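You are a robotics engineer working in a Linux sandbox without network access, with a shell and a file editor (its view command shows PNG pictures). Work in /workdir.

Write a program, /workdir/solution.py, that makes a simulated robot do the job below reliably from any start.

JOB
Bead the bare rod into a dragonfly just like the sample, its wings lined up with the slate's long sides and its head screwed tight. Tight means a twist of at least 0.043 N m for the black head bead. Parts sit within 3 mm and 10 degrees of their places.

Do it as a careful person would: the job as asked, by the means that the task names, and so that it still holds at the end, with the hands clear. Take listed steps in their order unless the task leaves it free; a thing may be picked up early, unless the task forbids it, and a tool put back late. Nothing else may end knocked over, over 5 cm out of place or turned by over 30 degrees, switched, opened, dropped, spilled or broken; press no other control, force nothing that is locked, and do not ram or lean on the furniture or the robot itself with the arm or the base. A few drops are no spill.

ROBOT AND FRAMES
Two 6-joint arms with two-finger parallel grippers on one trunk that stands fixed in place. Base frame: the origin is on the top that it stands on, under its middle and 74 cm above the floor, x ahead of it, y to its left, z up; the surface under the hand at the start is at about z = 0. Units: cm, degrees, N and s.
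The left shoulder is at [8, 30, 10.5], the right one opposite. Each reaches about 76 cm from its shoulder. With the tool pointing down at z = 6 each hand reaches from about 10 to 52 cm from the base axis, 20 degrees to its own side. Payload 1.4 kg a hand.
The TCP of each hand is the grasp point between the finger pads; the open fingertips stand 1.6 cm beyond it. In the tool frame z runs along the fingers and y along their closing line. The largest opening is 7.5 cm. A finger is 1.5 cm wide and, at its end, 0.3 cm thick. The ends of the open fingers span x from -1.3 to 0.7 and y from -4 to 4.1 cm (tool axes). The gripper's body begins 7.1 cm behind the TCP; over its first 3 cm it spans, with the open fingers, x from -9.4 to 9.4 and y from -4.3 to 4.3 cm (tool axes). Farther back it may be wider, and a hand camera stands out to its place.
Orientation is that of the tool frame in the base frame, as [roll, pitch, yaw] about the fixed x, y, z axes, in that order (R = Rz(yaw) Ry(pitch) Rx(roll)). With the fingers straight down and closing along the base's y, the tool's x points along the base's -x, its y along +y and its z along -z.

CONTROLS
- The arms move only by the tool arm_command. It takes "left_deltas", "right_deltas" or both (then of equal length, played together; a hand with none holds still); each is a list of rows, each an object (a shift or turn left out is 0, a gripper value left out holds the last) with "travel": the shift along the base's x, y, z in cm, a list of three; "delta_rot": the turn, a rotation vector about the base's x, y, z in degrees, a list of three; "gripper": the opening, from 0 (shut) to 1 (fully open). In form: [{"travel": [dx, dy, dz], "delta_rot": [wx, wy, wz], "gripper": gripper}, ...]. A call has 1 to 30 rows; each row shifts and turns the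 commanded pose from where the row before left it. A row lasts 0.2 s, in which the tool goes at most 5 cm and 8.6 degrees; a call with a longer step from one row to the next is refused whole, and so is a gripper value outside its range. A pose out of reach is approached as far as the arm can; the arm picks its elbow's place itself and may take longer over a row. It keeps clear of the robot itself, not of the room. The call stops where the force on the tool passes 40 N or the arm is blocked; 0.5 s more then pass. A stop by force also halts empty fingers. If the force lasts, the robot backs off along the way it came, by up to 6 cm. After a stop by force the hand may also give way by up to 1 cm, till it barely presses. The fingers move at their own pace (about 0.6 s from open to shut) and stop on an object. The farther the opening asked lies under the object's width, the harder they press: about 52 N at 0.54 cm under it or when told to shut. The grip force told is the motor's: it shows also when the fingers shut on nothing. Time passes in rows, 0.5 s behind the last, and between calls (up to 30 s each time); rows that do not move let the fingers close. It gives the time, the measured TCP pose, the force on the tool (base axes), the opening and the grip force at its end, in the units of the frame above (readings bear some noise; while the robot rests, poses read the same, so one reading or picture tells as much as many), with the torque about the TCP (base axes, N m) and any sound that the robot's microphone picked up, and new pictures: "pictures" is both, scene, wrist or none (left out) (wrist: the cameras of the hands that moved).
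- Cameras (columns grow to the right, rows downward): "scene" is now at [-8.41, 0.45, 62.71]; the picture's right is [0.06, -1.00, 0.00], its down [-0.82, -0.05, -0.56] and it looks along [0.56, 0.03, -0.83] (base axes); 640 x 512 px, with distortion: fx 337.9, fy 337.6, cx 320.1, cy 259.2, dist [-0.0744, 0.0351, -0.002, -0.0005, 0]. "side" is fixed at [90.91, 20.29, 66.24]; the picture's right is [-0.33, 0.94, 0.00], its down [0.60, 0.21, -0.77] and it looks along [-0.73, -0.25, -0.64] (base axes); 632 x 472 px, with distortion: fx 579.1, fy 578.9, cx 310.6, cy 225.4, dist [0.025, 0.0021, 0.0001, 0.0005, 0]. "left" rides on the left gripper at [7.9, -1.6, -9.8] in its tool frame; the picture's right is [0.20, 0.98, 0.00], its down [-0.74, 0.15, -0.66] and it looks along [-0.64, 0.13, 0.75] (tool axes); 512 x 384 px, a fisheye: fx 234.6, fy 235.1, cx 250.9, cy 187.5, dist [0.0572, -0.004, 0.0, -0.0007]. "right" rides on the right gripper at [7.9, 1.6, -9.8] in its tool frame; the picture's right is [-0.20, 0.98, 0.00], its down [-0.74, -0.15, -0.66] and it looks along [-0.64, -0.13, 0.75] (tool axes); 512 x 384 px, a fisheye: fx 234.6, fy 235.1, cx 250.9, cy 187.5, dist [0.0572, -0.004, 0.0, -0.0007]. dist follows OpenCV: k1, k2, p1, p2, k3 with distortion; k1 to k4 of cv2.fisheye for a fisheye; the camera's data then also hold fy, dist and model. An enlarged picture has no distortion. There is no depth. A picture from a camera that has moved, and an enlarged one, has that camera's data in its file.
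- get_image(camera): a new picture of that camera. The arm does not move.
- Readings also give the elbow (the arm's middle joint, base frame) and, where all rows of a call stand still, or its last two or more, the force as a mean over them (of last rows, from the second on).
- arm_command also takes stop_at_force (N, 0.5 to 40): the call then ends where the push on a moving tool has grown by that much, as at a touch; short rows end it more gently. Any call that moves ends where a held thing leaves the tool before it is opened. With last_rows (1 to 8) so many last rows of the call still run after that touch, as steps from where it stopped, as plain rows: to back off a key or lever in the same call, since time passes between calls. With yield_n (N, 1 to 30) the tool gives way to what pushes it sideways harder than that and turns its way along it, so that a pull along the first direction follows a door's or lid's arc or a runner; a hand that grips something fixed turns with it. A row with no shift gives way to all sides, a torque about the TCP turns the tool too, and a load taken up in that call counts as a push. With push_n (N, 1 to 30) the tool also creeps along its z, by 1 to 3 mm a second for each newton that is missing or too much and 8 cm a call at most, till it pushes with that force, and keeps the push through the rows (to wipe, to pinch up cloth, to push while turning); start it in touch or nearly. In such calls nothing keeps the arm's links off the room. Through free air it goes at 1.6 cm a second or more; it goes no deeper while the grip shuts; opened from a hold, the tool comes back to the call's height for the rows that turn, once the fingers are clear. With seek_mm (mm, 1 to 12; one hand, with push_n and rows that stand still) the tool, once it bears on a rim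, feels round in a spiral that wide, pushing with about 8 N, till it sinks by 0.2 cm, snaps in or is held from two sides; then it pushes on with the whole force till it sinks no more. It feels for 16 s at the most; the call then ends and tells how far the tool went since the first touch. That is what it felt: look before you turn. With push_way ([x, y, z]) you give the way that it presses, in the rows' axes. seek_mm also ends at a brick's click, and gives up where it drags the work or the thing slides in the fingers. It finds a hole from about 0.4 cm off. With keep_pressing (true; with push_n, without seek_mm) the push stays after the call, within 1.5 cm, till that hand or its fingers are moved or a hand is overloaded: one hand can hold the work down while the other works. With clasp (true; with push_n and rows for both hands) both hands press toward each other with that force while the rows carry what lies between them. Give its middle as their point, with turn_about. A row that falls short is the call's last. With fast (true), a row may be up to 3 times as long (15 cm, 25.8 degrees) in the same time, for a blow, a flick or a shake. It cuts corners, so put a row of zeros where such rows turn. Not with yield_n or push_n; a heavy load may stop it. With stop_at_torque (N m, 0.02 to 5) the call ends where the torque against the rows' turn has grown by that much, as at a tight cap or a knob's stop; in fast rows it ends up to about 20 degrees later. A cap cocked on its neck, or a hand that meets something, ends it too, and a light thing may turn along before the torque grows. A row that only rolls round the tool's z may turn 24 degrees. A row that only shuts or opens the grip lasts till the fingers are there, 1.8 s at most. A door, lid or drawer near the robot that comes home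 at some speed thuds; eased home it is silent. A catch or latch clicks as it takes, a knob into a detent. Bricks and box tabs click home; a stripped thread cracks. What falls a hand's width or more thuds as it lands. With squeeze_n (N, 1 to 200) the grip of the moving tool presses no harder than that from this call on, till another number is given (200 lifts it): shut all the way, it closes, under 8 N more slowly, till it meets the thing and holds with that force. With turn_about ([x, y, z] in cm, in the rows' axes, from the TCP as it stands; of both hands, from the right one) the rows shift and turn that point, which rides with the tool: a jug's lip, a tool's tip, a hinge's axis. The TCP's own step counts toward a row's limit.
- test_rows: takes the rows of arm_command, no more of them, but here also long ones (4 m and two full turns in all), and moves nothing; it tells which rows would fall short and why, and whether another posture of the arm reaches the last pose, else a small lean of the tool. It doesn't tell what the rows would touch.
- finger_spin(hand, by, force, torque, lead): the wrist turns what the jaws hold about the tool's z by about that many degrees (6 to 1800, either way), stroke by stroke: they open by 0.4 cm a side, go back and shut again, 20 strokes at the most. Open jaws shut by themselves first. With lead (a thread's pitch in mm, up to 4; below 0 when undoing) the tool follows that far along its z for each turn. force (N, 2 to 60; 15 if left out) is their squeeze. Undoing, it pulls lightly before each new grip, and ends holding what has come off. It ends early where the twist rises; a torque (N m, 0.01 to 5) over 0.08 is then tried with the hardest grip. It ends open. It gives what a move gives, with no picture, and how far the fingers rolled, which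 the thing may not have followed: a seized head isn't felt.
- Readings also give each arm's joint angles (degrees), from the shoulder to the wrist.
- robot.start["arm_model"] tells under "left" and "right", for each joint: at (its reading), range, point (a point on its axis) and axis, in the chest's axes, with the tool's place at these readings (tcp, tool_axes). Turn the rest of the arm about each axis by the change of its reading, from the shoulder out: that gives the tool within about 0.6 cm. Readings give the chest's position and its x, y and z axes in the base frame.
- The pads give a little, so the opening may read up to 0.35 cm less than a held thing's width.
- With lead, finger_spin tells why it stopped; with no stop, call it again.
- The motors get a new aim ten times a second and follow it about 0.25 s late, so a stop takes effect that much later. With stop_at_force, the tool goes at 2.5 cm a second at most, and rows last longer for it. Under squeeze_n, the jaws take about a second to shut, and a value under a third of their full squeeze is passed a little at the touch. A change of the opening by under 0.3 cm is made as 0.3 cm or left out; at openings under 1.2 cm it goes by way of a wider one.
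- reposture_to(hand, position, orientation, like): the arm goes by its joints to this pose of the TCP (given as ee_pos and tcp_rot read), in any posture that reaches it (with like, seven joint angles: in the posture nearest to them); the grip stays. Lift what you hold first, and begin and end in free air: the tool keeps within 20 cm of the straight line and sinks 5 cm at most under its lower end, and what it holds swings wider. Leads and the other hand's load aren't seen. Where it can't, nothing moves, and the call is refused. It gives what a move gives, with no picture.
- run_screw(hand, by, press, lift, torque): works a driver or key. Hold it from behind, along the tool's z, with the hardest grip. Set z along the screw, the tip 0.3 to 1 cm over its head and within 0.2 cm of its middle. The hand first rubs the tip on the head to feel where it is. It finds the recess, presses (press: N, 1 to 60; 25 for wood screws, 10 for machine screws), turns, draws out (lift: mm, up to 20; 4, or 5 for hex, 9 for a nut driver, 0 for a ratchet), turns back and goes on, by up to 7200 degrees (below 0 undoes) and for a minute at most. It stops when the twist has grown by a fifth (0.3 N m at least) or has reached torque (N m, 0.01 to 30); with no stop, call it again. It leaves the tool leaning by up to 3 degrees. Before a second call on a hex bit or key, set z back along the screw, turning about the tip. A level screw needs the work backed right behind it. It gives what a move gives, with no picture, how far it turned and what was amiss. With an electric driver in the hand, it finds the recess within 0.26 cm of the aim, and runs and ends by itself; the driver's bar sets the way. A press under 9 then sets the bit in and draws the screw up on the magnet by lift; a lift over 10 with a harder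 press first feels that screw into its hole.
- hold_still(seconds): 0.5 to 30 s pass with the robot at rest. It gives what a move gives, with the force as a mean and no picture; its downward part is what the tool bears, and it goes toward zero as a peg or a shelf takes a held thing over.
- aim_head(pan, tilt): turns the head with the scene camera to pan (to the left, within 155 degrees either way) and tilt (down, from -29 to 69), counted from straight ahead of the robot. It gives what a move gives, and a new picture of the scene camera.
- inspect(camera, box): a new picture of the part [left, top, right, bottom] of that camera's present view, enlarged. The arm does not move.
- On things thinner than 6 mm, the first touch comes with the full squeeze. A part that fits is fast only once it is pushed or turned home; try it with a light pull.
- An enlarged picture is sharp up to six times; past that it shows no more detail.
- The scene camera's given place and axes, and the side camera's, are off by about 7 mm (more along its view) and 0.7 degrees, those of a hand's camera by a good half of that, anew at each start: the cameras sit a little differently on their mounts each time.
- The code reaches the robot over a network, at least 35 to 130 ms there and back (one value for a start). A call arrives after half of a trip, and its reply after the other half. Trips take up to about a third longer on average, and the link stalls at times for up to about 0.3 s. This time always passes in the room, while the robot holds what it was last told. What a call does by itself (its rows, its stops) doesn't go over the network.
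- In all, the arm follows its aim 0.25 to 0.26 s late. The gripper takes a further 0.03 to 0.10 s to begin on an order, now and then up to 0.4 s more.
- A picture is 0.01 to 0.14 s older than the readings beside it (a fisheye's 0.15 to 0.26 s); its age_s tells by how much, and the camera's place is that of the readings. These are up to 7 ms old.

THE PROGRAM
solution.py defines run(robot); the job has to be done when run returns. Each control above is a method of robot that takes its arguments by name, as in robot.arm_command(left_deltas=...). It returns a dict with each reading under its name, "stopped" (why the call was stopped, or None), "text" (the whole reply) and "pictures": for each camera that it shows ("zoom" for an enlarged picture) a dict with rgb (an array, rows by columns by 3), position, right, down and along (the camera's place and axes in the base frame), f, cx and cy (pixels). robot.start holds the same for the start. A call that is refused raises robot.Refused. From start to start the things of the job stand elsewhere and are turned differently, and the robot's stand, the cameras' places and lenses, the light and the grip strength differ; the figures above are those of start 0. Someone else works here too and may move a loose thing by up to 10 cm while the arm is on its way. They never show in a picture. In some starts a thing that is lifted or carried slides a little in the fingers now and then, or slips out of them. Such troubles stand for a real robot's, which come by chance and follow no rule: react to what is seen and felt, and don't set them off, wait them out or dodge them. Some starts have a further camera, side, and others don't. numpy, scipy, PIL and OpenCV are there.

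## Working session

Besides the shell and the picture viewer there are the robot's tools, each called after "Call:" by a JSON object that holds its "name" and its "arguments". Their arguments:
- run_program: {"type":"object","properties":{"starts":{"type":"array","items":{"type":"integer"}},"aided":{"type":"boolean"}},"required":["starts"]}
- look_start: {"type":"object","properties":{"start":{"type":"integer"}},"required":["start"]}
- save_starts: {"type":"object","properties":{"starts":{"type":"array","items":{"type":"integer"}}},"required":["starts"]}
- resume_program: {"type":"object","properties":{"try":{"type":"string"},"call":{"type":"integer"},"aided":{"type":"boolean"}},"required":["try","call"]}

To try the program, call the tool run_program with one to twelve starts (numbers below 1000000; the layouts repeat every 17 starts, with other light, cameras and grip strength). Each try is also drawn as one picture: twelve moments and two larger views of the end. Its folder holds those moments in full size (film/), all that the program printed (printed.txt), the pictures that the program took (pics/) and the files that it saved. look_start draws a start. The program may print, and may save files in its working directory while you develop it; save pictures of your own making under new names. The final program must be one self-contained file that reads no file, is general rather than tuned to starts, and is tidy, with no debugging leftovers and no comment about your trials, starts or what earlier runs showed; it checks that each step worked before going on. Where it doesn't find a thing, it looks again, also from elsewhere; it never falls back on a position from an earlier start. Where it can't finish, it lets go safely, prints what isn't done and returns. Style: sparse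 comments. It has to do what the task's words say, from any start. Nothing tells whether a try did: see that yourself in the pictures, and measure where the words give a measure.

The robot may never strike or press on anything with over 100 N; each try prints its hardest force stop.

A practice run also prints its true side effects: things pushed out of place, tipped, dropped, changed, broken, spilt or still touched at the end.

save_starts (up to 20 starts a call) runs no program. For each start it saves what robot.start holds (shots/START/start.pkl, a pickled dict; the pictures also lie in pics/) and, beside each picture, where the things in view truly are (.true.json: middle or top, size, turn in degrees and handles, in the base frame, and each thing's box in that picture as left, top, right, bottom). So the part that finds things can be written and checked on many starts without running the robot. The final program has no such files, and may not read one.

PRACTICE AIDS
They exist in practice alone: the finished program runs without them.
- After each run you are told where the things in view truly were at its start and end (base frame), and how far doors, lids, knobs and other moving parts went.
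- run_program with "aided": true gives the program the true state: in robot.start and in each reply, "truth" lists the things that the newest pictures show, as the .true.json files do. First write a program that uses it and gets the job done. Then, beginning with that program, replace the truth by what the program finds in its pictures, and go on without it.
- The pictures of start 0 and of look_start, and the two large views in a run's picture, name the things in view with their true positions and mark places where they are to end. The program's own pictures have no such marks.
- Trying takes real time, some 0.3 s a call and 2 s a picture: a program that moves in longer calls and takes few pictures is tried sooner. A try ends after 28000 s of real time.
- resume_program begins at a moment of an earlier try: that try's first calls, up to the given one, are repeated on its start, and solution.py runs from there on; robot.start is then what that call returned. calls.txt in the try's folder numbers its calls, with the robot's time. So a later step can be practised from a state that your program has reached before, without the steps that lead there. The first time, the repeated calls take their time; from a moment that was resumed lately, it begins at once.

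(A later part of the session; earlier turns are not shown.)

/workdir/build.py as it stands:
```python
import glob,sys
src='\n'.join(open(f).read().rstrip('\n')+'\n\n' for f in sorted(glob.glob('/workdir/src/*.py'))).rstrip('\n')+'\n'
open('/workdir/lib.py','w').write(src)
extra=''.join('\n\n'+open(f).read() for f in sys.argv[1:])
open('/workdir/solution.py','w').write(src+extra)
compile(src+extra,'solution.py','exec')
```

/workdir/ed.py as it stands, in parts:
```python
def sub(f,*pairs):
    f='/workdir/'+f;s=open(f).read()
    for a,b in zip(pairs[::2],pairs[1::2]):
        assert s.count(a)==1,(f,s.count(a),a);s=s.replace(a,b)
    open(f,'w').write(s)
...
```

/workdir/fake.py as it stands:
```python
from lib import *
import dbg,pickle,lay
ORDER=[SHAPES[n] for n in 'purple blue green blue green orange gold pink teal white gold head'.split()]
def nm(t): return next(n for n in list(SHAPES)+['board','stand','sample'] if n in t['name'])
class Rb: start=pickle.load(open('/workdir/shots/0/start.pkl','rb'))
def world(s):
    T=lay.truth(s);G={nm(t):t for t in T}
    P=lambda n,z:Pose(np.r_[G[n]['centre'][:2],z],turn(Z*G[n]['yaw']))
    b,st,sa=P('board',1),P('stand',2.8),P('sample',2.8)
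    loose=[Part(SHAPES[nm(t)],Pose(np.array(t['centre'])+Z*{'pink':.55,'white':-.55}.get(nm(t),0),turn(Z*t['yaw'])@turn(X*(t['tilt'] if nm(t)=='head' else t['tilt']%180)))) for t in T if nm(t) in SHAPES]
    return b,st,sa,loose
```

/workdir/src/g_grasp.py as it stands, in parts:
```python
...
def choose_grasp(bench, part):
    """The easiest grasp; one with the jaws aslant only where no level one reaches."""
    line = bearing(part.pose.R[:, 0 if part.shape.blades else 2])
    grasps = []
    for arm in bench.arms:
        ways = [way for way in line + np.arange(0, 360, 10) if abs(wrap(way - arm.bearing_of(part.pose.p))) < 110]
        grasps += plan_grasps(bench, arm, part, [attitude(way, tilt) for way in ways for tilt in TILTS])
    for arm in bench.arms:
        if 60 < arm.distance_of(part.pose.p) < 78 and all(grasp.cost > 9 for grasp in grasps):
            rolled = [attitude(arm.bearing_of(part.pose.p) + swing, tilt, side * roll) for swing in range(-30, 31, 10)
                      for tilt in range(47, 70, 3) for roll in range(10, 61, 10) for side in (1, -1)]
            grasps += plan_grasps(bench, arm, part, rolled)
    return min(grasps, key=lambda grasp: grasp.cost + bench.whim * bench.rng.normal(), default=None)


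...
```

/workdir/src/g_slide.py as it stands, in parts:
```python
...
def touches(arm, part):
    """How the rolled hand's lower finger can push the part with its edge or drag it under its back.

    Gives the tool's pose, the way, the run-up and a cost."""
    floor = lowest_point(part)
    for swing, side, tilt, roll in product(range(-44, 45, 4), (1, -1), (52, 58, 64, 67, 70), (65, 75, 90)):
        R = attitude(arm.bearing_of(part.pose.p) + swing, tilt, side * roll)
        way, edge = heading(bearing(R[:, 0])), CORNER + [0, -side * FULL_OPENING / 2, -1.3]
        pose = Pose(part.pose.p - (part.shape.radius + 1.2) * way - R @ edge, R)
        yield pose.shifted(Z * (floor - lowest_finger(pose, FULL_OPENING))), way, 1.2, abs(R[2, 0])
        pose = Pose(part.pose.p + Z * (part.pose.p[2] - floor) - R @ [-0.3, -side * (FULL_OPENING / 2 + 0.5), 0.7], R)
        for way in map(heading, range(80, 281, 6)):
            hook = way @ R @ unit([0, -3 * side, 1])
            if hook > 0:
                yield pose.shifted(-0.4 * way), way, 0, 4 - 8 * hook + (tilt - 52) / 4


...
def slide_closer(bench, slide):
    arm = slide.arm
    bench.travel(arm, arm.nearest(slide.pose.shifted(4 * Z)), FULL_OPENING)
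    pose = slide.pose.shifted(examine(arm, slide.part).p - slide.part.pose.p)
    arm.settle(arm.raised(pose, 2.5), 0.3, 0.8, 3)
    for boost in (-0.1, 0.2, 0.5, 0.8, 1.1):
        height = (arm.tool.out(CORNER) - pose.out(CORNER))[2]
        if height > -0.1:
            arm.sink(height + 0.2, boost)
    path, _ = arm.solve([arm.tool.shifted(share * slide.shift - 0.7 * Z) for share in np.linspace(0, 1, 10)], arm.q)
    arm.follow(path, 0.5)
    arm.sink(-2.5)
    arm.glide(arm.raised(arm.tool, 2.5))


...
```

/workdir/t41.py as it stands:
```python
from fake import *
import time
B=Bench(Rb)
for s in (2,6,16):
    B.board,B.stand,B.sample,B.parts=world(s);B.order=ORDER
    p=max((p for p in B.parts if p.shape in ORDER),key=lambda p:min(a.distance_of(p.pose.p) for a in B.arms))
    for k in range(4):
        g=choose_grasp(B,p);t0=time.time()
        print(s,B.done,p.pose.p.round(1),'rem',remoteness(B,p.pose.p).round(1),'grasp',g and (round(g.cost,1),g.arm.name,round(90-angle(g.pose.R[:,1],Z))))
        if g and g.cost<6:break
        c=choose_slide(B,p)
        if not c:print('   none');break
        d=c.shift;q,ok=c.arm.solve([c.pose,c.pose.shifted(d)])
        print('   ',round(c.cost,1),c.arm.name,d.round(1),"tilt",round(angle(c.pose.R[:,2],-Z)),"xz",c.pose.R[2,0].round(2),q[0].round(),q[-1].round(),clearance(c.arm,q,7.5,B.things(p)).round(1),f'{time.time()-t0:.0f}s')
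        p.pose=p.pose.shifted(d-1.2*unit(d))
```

```bash
cd /workdir && for s in 19 36; do sed -n 4,26p runs/032_start$s/moves.txt | cut -c1-200; echo; done
```

```text
30#24 r _p/follow/_play q [ 43.2 -13.9 108.1  42.7  82.3  -7.9] q-aim [-0.2  0.8  0.2  0.3  0.3  0.2] c [29.84 -5.28 18.17] w 7.51 f [ 1.  0. -1.] dm [ 0.01 -0.04 -0.03]
56#28 l _p/follow/_play q [ 25.4  69.5  29.3  20.5 101.  -68.8] q-aim [ 0.1  1.8 -2.   0.8  0.5  0.1] c [74.73  7.22  7.15] w 7.51 f [ 7. -3.  1.] dm [-0.    0.04  0.02]
62#31 l slide_closer/settle/_play q [ 25.8  65.7  40.   11.6 101.  -68.7] q-aim [ 0.1  0.1  1.  -0.6  0.2 -0. ] c [74.43  6.78  6.42] w 7.51 f [ 2. -1. -1.] dm [-0.01  0.02  0.02]
63#32 l _sink/sink/_play q [ 25.8  65.9  40.1  11.5 101.  -68.7] q-aim [ 0.  -1.4  0.1 -0.1  0.   0. ] c [74.4   6.76  6.13] w 7.51 f [-6.  2. -0.] dm [-0.02 -0.01  0.01]
64#33 l _sink/sink/_play q [ 25.8  67.1  39.   11.6 101.  -68.7] q-aim [ 0.  -0.2 -1.1  0.1  0.   0. ] c [74.57  6.71  5.49] w 7.51 f [-8.  4. -1.] dm [ 0.    0.02 -0.01]
66#34 l _sink/sink/_play q [ 25.8  68.3  37.9  12.1 101.  -68.7] q-aim [ 0.   0.3 -1.1  0.5  0.   0. ] c [74.62  6.68  4.81] w 7.51 f [-2.  1. -1.] dm [-0.01  0.01  0.08]
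67#35 l _sink/sink/_play q [ 25.8  68.3  37.9  12.  101.  -68.7] q-aim [ 0.  -0.3  0.  -0.1  0.   0. ] c [74.6   6.63  4.7 ] w 7.51 f [-8.  4. -2.] dm [-0.05 -0.03 -0.06]
68#36 l _sink/sink/_play q [ 25.7  68.4  35.8  12.7 101.  -68.7] q-aim [-0.1 -0.1 -2.1  0.7  0.   0. ] c [74.98  6.56  6.02] w 7.51 f [-4.  3.  0.] dm [-0.03 -0.06 -0.04]
72#38 l _p/follow/_play q [ 28.6  72.1  29.   15.5 103.5 -67.4] q-aim [-0.  -0.1 -0.8  0.2 -0.  -0.1] c [74.28  3.62  6.  ] w 7.51 f [ 2. -1.  0.] dm [-0.01 -0.04 -0.  ]
73#40 l _sink/sink/_play q [ 28.7  70.8  28.3  15.5 103.5 -67.4] q-aim [ 0.1  0.7 -0.7  0.   0.   0. ] c [74.42  3.48  8.07] w 7.51 f [ 6. -3. -0.] dm [-0.01  0.04 -0.09]
75#41 l _p/follow/_play q [ 28.6  70.2  26.5  17.  103.5 -67.4] q-aim [-0.1  1.5 -2.   1.5 -0.  -0. ] c [74.44  3.51  9.71] w 7.51 f [ 6. -4. -1.] dm [-0.04 -0.04 -0.09]
80#42 r _p/follow/_play q [-10.9 -51.2 114.5  66.3  90.4  -1. ] q-aim [ 0.1 -0.2 -1.1  0.   0.3  0.3] c [ 22.75 -33.18  23.54] w 7.51 f [-0.  0. -0.] dm [-0.04  0.01  0.01]
88#43 l _p/follow/_play q [ -5.6 -50.5 110.4  67.6  94.    2.8] q-aim [ 3.7  1.4 -3.6  1.6  3.9  2.6] c [22.76 33.03 24.31] w 7.51 f [-1.  0. -1.] dm [-0.   -0.03  0.01]
120#57 l _p/follow/_play q [ 25.2  66.4  34.2  18.  100.1 -69.5] q-aim [-0.2 -1.3  2.9 -1.7 -0.4 -0.6] c [74.53  7.25  7.92] w 7.51 f [-6.  4. -3.] dm [-0.02 -0.02  0.03]
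125#60 l slide_closer/settle/_play q [ 25.5  65.2  42.2  10.1 100.6 -68.9] q-aim [-0.2  0.7  0.   0.  -0.1 -0.2] c [74.35  7.02  5.74] w 7.51 f [-4.  3. -2.] dm [-0.04 -0.05 -0.05]
130#61 l slide_closer/settle/_play q [ 25.8  64.6  41.6  10.3 100.7 -68.7] q-aim [ 0.1  0.1 -0.6  0.2 -0.   0. ] c [74.37  6.72  6.94] w 7.51 f [-6.  3. -2.] dm [-0.03  0.05  0.03]
131#62 l _sink/sink/_play q [ 25.8  66.8  41.5  10.5 100.8 -68.8] q-aim [ 0.  -0.3 -0.1  0.2  0.1 -0.1] c [74.16  6.74  4.25] w 7.51 f [-5.  2. -0.] dm [-0.05 -0.06 -0.01]
133#63 l _sink/sink/_play q [ 25.8  66.8  41.5  10.5 100.8 -68.8] q-aim [ 0.  -0.2  0.   0.   0.   0. ] c [74.21  6.76  4.34] w 7.51 f [-8.  3. -1.] dm [-0.01 -0.04  0.08]
134#64 l _sink/sink/_play q [ 25.8  66.9  41.7  10.2 100.8 -68.8] q-aim [ 0.  -0.2  0.2 -0.3  0.   0. ] c [74.18  6.74  4.09] w 7.51 f [-1.  0. -1.] dm [-0.04 -0.06  0.  ]
135#65 l _sink/sink/_play q [ 25.9  66.9  41.7  10.3 100.8 -68.7] q-aim [ 0.1 -0.1  0.   0.1  0.   0.1] c [74.18  6.71  4.09] w 7.51 f [ 2. -1. -1.] dm [0.02 0.02 0.04]
137#66 l _sink/sink/_play q [ 25.9  66.8  41.5  10.1 100.8 -68.7] q-aim [ 0.  -0.2 -0.2 -0.2  0.   0. ] c [74.24  6.73  4.4 ] w 7.51 f [-8.  4. -2.] dm [-0.02  0.09 -0.  ]
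140#68 l _p/follow/_play q [ 28.8  68.9  36.8  12.1 103.4 -67.2] q-aim [ 0.  -1.  -0.1  0.1  0.1  0. ] c [73.49  3.8   4.89] w 7.51 f [-1. -0.  0.] dm [-0.    0.04 -0.04]
142#70 l _sink/sink/_play q [ 28.8  66.4  37.   12.1 103.5 -67.2] q-aim [ 0.  -0.4  0.2  0.   0.1  0. ] c [73.58  3.74  7.82] w 7.51 f [ 3. -1. -0.] dm [-0.03  0.01 -0.01]

30#24 r _p/follow/_play q [ 42.8 -13.4 107.7  42.6  81.5  -8.5] q-aim [-0.3  1.3 -0.2  0.3 -0.5 -0.4] c [30.01 -5.09 18.25] w 7.5 f [2. 2. 1.] dm [-0.01  0.03  0.01]
58#29 l _p/follow/_play q [ 28.2  75.2  21.7  23.1  99.4 -69.9] q-aim [-0.   1.9 -0.6  1.   0.5  0.1] c [73.92  2.88  5.24] w 7.5 f [ 4. -2. -1.] dm [-0.02  0.01  0.02]
63#32 l slide_closer/settle/_play q [ 28.4  70.1  30.4  14.7  99.5 -69.6] q-aim [ 0.1 -1.3  1.  -1.2  0.2  0.1] c [74.29  2.41  7.49] w 7.5 f [-6.  3. -1.] dm [-0.03  0.02 -0.1 ]
68#33 l slide_closer/settle/_play q [ 28.3  71.5  27.   16.6  99.1 -69.7] q-aim [ 0.   0.1 -2.4  0.7 -0.2 -0. ] c [74.52  2.33  7.82] w 7.5 f [ 2. -2.  2.] dm [-0.01  0.03 -0.06]
72#34 l slide_closer/settle/_play q [ 28.3  71.8  30.1  16.2  99.2 -69.7] q-aim [ 0.   0.4  0.7  0.3 -0.1 -0. ] c [74.04  2.66  5.15] w 7.5 f [-2.  1. -1.] dm [ 0.02  0.05 -0.02]
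74#35 l _sink/sink/_play q [ 28.3  72.   30.7  16.   99.2 -69.6] q-aim [ 0.  -1.   0.6 -0.2  0.   0.1] c [73.89  2.68  4.42] w 7.5 f [-5.  3. -1.] dm [-0.03  0.02 -0.09]
75#36 l _sink/sink/_play q [ 28.3  72.9  30.3  16.3  99.3 -69.7] q-aim [ 0.   0.2 -0.4  0.3  0.1 -0.1] c [73.84  2.73  3.61] w 7.5 f [ 8. -5.  1.] dm [-0.01  0.01 -0.01]
79#38 l _p/follow/_play q [ 25.7  68.4  40.1   9.9  95.8 -70.9] q-aim [ 0.2  0.3 -1.4  0.1 -1.   0.2] c [74.5   4.97  3.54] w 7.5 f [ 8. -6.  3.] dm [-0.    0.04  0.02]
80#40 l _sink/sink/_play q [ 25.8  66.9  40.1   9.8  95.9 -70.9] q-aim [ 0.1  0.5  0.  -0.1  0.1  0. ] c [74.6   4.77  5.38] w 7.5 f [ 9. -4. -0.] dm [-0.02 -0.   -0.02]
82#41 l _p/follow/_play q [ 25.7  65.5  39.6  10.   95.8 -70.9] q-aim [-0.1  0.7 -0.6  0.3 -0.1 -0. ] c [74.77  4.78  7.45] w 7.5 f [-2.  1. -1.] dm [-0.05 -0.01 -0.02]
87#42 r _p/follow/_play q [-11.4 -51.8 115.   66.4  89.7  -1.7] q-aim [-0.6 -0.8 -0.7  0.  -0.3 -0.5] c [ 22.64 -33.22  23.51] w 7.5 f [-1.  0.  1.] dm [0.01 0.01 0.04]
94#43 l _p/follow/_play q [-10.2 -50.6 112.1  66.6  89.9  -0.4] q-aim [-0.2  1.2 -2.   0.6  0.1 -0.1] c [22.91 33.29 23.57] w 7.5 f [ 0.  2. -2.] dm [-0.02  0.02 -0.04]
128#57 l _p/follow/_play q [ 26.1  64.9  42.2   9.3 106.  -67.2] q-aim [ 0.1  0.   2.4 -1.4  0.5  0.2] c [74.23  7.79  6.83] w 7.5 f [-6.  4. -2.] dm [-0.01  0.06  0.08]
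133#60 l slide_closer/settle/_play q [ 25.9  61.9  50.9   0.7 105.3 -67.4] q-aim [ 0.1  0.5 -0.9  0.6 -0.1  0. ] c [74.02  7.87  6.42] w 7.5 f [-4.  1. -2.] dm [-0.04 -0.   -0.06]
135#61 l _sink/sink/_play q [ 25.9  62.2  50.9   0.7 105.3 -67.4] q-aim [ 0.  -1.8  0.   0.   0.   0. ] c [74.04  7.88  6.15] w 7.5 f [-2.  1.  0.] dm [-0.01 -0.01  0.02]
136#62 l _sink/sink/_play q [ 25.9  62.9  50.9   0.7 105.3 -67.4] q-aim [ 0.  -1.2  0.   0.   0.   0. ] c [73.99  7.89  5.3 ] w 7.5 f [-1.  0.  0.] dm [-0.01 -0.02  0.02]
138#63 l _sink/sink/_play q [ 25.9  63.   51.    0.7 105.3 -67.4] q-aim [ 0.  -1.1  0.1  0.   0.   0. ] c [73.96  7.95  5.12] w 7.5 f [-5.  3. -0.] dm [0.   0.02 0.03]
139#64 l _sink/sink/_play q [ 25.9  63.1  50.9   0.7 105.3 -67.4] q-aim [ 0.  -0.9 -0.1  0.   0.   0. ] c [73.95  7.91  5.07] w 7.5 f [-1.  1. -1.] dm [-0.03 -0.01  0.02]
140#65 l _sink/sink/_play q [ 26.   63.2  50.8   0.7 105.3 -67.4] q-aim [ 0.1 -0.9 -0.1  0.   0.   0. ] c [73.94  7.87  4.97] w 7.5 f [ 4. -0. -0.] dm [-0.02  0.08 -0.04]
144#67 l _p/follow/_play q [ 28.7  64.2  47.8   2.1 107.8 -66.2] q-aim [-0.2 -1.5  0.3  0.1 -0.1 -0.1] c [73.19  5.14  5.8 ] w 7.5 f [-7.  5. -1.] dm [-0.02 -0.03  0.04]
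146#69 l _sink/sink/_play q [ 28.7  61.8  47.6   2.2 107.8 -66.2] q-aim [ 0.  -0.3 -0.2  0.1  0.   0. ] c [73.32  5.08  8.7 ] w 7.5 f [-0.  1. -0.] dm [-0.03 -0.02 -0.08]
148#70 l _p/follow/_play q [ 28.7  60.3  47.4   2.3 107.8 -66.2] q-aim [-0.   0.6 -0.4  0.2 -0.   0.1] c [73.37  5.1  10.69] w 7.5 f [ 6. -4. -0.] dm [-0.01  0.02 -0.01]
```

```bash
cd /workdir && cat > an20.py <<'E'
import glob,re,numpy as np
for f in sorted(glob.glob('runs/02[89]_*/moves.txt')+glob.glob('runs/03*/moves.txt')):
    seq=[]
    for l in open(f):
        m=re.findall(r'\[([^\]]*)\]',l)
        q,d=[np.array(x.split(),float) for x in m[:2]]
        if 'sink' in l and q[2]<70:seq.append((round(q[2]),d[1],d[2],d[3]))
        else:
            if seq and max(abs(s[2]) for s in seq)>.45:print(f[5:16],' '.join('%d(%.1f %.1f %.1f)'%s for s in seq))
            seq=[]
E
python an20.py
```

```text
028_start35 26(-1.6 2.2 -1.6) 27(-1.1 1.0 -0.8) 27(-0.6 0.4 -1.1) 27(-0.2 -0.3 -0.9) 31(-1.0 4.2 -2.5)
028_start35 26(-1.4 2.2 -1.1) 28(-0.6 1.5 -0.4) 28(-0.0 0.5 -0.3) 28(0.1 0.2 -0.1) 28(0.1 0.3 -0.2)
028_start35 16(1.3 -2.9 1.6) 18(-0.3 1.2 -1.1) 21(-1.6 3.6 -1.9)
028_start35 63(-0.7 -0.2 0.1) 62(-0.8 -0.6 0.4) 62(0.2 0.1 -0.2)
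028_start35 37(0.4 -0.5 0.2)
028_start36 51(0.4 -0.5 0.2)
028_start36 20(-0.9 -0.3 -0.3) 21(-1.0 1.3 -1.1) 22(-1.2 0.5 -0.8) 23(-1.0 1.5 -1.0) 23(0.4 -0.1 0.0)
028_start36 23(-1.1 0.7 -0.8) 23(-1.3 0.5 -1.1) 24(-0.8 0.1 -0.7) 23(-0.1 -0.9 -0.5)
028_start36 16(-1.9 2.1 -2.0) 16(-0.6 -0.9 -0.6) 18(-2.2 2.5 -1.7) 16(-0.3 -1.5 -1.0) 18(-1.1 1.5 -1.9)
028_start36 15(-0.1 -1.7 -0.2) 15(0.0 -0.6 -0.1) 13(1.7 -1.5 -0.2) 19(-5.6 6.2 -6.7) 16(0.8 -2.9 0.5) 16(-0.7 0.1 -0.5) 19(-1.2 2.1 -1.4)
028_start36 24(-0.9 0.8 -1.5) 23(-0.6 -0.3 -0.1) 24(-0.6 0.9 -1.4) 25(-0.9 1.0 -1.6) 25(0.5 0.0 -0.1)
028_start37 43(-0.8 0.8 -0.4) 43(-0.4 0.0 0.0) 43(0.1 -0.1 0.0)
028_start44 32(-0.1 -1.2 0.2) 28(2.0 -4.1 1.1) 25(1.2 -2.8 0.8) 19(2.4 -6.1 2.0) 15(0.9 -3.8 1.0)
028_start44 34(-0.4 -0.2 0.0) 34(-0.6 0.8 -0.2) 35(-0.2 0.5 -0.1)
028_start45 23(-0.6 0.7 -0.5) 22(-0.1 -0.7 0.1) 22(-0.1 -0.6 0.1) 22(-0.1 0.6 -0.1) 20(0.3 -2.8 1.3) 16(1.4 -3.5 1.3) 19(0.4 2.7 -1.3)
028_start45 20(0.9 -3.9 2.0) 24(-1.5 4.5 -2.2) 25(-0.7 1.0 -0.7)
028_start47 23(-0.0 -0.8 0.1) 24(-1.1 1.4 -1.2) 22(-0.5 -2.4 0.5) 18(0.2 -3.7 1.5) 17(0.8 -0.5 0.3)
028_start47 20(-1.0 -0.2 -0.1) 20(-0.4 -0.3 -0.1) 21(-1.0 1.2 -1.1) 19(-0.9 -1.8 0.2) 18(1.3 -1.4 0.5)
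028_start47 22(-0.9 0.6 -0.4) 22(-0.2 -0.1 0.1) 20(1.0 -2.3 1.0) 18(0.8 -2.1 0.6)
028_start47 21(0.1 -2.2 0.6) 21(-0.4 0.8 -0.6)
028_start48 22(0.2 -0.5 -0.1) 23(-0.5 1.5 -1.4) 24(-0.1 1.1 -0.7)
028_start48 22(-0.1 -0.4 0.0) 24(-0.8 1.4 -0.6)
028_start48 26(-0.2 1.2 -1.3) 27(-0.5 1.2 -0.7)
028_start50 22(-1.4 0.6 -2.0) 20(1.2 -2.2 0.8) 19(0.1 -1.2 -0.4)
028_start50 21(0.8 -1.4 -1.4) 21(0.8 -0.4 -0.4) 21(-0.6 -0.3 -0.8) 20(0.6 -0.6 -0.3) 19(2.1 -1.5 1.0)
028_start50 27(-0.8 1.8 -2.2) 26(-0.2 -0.2 -1.9) 25(-0.0 -1.1 -0.3) 27(-1.2 1.4 -2.4) 28(-0.4 1.8 -0.8)
028_start50 20(2.2 -4.9 2.4) 20(0.3 0.3 0.1) 19(0.6 -0.9 -0.1)
028_start50 31(-0.2 -0.4 0.1) 30(-0.1 -0.6 0.2) 29(-0.1 -1.3 0.3) 29(-0.5 0.5 -0.1)
028_start50 35(0.2 -0.5 0.2)
028_start50 34(-1.5 1.5 -0.7) 34(-0.7 0.2 -0.1) 34(0.3 -0.8 0.3) 34(-0.1 0.0 -0.1)
029_start2/ 26(-0.1 -0.2 0.0) 27(-0.0 0.6 -0.3) 27(-0.2 0.3 -0.2) 27(0.3 -0.7 0.3) 27(-0.3 0.2 -0.6)
031_start16 42(-0.2 -0.5 0.1) 42(-0.5 0.1 0.0) 42(-0.4 0.0 0.0) 42(-0.2 0.1 -0.1) 43(-0.2 1.5 -0.5)
031_start16 43(-0.8 0.6 -0.1) 42(-0.4 -0.2 0.1) 42(0.1 -0.3 -0.1)
031_start19 28(0.0 0.5 -1.2)
031_start19 33(-0.1 -0.1 0.2) 33(-0.2 0.7 -0.4)
031_start19 34(0.3 -0.5 0.3)
031_start19 38(-0.8 -0.1 0.0) 38(-0.9 0.0 -0.1) 38(-1.0 0.6 -0.5) 38(-0.7 -0.2 0.0) 39(0.7 0.5 -0.2) 39(-1.2 0.4 -0.3) 39(-0.8 -0.2 0.1) 39(-1.0 0.3 -0.5) 40(-1.3 0.6 -0.4) 40(0.1 0.4 -0.2)
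031_start19 40(-1.1 0.3 0.0) 40(-0.7 0.1 -0.1) 40(-0.7 -0.1 -0.1) 40(-0.5 -0.5 0.0) 42(-0.1 2.6 -1.2)
031_start19 37(-0.3 -1.0 0.0) 37(-0.7 -0.4 -0.3) 36(-0.8 -0.5 0.0) 35(-0.6 -0.9 -0.1) 34(0.9 -1.4 0.3)
031_start19 36(-0.5 -0.6 -0.1) 36(-0.8 -0.5 0.1) 36(-0.9 -0.1 -0.1) 35(-0.8 -0.7 0.2) 34(1.1 -0.9 0.1)
031_start2/ 31(-0.2 0.7 -0.8)
031_start2/ 28(-1.3 2.7 -1.7)
031_start33 42(-0.7 0.5 0.0) 42(0.1 -0.2 0.1)
031_start36 24(-1.9 0.0 -0.2) 25(-2.2 1.4 -0.7) 26(-1.6 0.6 -0.4) 26(-1.1 0.1 0.0) 27(-1.1 0.9 -0.6)
031_start36 24(0.7 -2.5 1.2) 18(2.4 -5.6 2.3) 18(-0.9 -0.7 -0.6) 17(-0.9 -0.9 0.2) 15(2.7 -1.8 2.2)
031_start36 23(-0.3 -0.9 0.0) 22(-0.1 -0.8 0.9) 25(-1.2 2.8 -1.9)
032_start19 40(-1.4 0.1 -0.1) 39(-0.2 -1.1 0.1) 38(0.3 -1.1 0.5) 38(-0.3 0.0 -0.1) 36(-0.1 -2.1 0.7)
032_start19 28(0.7 -0.7 0.0)
032_start2/ 26(-3.3 5.0 -2.2) 28(-1.3 2.3 -1.4) 29(-0.7 1.1 -0.7) 30(-0.4 0.4 -0.4) 30(-0.0 0.1 -1.0)
032_start2/ 37(-1.1 0.4 -0.2) 37(-0.2 0.0 0.0) 38(-0.4 0.9 -1.2) 38(-0.1 0.1 -0.1) 38(0.2 -0.2 -0.6)
032_start2/ 21(0.7 -2.1 0.8) 21(0.1 0.0 -0.1)
032_start36 31(-1.0 0.6 -0.2) 30(0.2 -0.4 0.3)
```

```bash
cd /workdir && cat > e1.py <<'E'
from ed import *
sub('src/g_slide.py','for boost in (-0.1, 0.2, 0.5, 0.8, 1.1):','for boost in (0, 0.3, 0.7, 1.1, 1.5):','share * slide.shift - 0.7 * Z','share * slide.shift - Z')
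sub('src/g_grasp.py','for tilt in range(47, 70, 3) for roll in range(10, 61, 10)','for tilt in range(47, 63, 3) for roll in (10, 20, 30)')
E
PYTHONPATH=. python e1.py; python build.py exp/trace.py; python t41.py; grep -n "def solve" -A28 src/a_geom.py
```

```text
2 0 [71.3  4.5  0.5] rem 73.8 grasp (np.float64(27.9), 'left', -24)
    2.5 right [ -0.9 -13.5   0. ] tilt 70 xz -0.24 [27. 74. 38. -1. 97. 78.] [ 15.  56.  74. -19.  85.  73.] [3.4 5.2] 14s
2 0 [70.4 -7.8  0.5] rem 68.2 grasp (np.float64(8.7), 'right', 8)
    -3.0 right [-3.9 -9.7  0. ] tilt 52 xz -0.2 [18. 69. 34. 25. 95. 79.] [ 9. 48. 73.  6. 88. 74.] [5.2 5.2] 16s
2 0 [ 67.  -16.4   0.5] rem 62.5 grasp (np.float64(0.0), 'right', 0)
6 0 [74.9  2.5  1. ] rem 76.2 grasp None
   none
16 0 [69.1 -1.7  1.5] rem 69.2 grasp (np.float64(14.2), 'right', -8)
    -4.3 right [-9.3  7.6  0. ] tilt 67 xz -0.39 [16. 70. 40.  5. 68. 55.] [ 27.  52.  75. -14.  78.  60.] [4.  2.4] 21s
16 0 [60.8  5.2  1.5] rem 62.2 grasp (np.float64(0.2), 'left', 0)
123:    def solve(self, poses, seed=None, tolerance=0.05):
124-        """Joint angles for each pose, and whether they reach it. At a joint's end the place counts for more than the turn."""
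125-        goal_p, goal_R = np.array([g.p for g in poses]), np.array([g.R for g in poses])
126-        q = np.zeros((len(poses), 6)) + ([0, 35, 75, 40, 90, 0] if seed is None else seed)
127-        if seed is None:
128-            wrists = goal_p + goal_R @ self.tool.into(self.points[5]) - self.base
129-            q[:, 0] = self.at[0] + self.axes[0, 2] * bearing(wrists.T)
130-        left, busy = np.zeros(len(q)), np.arange(len(q))
131-        for _ in range(30):
132-            p, R, joints, axes = self.forward(q[busy])
133-            error = np.hstack([goal_p[busy] - p, 20 * np.radians(turn_of(goal_R[busy] @ R.transpose(0, 2, 1)))])
134-            left[busy] = norm(error, axis=1)
135-            Jt = np.concatenate([np.cross(axes, p[:, None] - joints), 20 * axes], 2)
136-            stuck = np.where(damped_step(Jt, error) < 0, q[busy] <= self.low, q[busy] >= self.high)
137-            weights = np.where(stuck.any(1, keepdims=True), [1, 1, 1, 0.2, 0.2, 0.2], 1)
138-            step = damped_step(Jt * ~stuck[..., None] * weights[:, None], error * weights)
139-            q[busy] = np.clip(q[busy] + step, self.low, self.high)
140-            busy = busy[np.abs(step).max(1) > 0.005]
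141-            if not len(busy):
142-                break
143-        return q, left < tolerance
144-
```

```bash
cd /workdir && sed -i 's/way, 1.2, abs(R\[2, 0\])$/way, 1.2, abs(R[2, 0]) + (tilt - 52) \/ 12/' src/g_slide.py && python build.py exp/trace.py && python t41.py | tail -3; df -h /workdir | tail -1; du -sh runs
```

```text
16 0 [69.1 -1.7  1.5] rem 69.2 grasp (np.float64(14.2), 'right', -8)
    -3.1 right [-9.3  7.6  0. ] tilt 67 xz -0.39 [16. 70. 40.  5. 68. 55.] [ 27.  52.  75. -14.  78.  60.] [4.  2.4] 22s
16 0 [60.8  5.2  1.5] rem 62.2 grasp (np.float64(0.2), 'left', 0)
/dev/vda        252G  6.4G   75G   8% /
4.9G	runs
```

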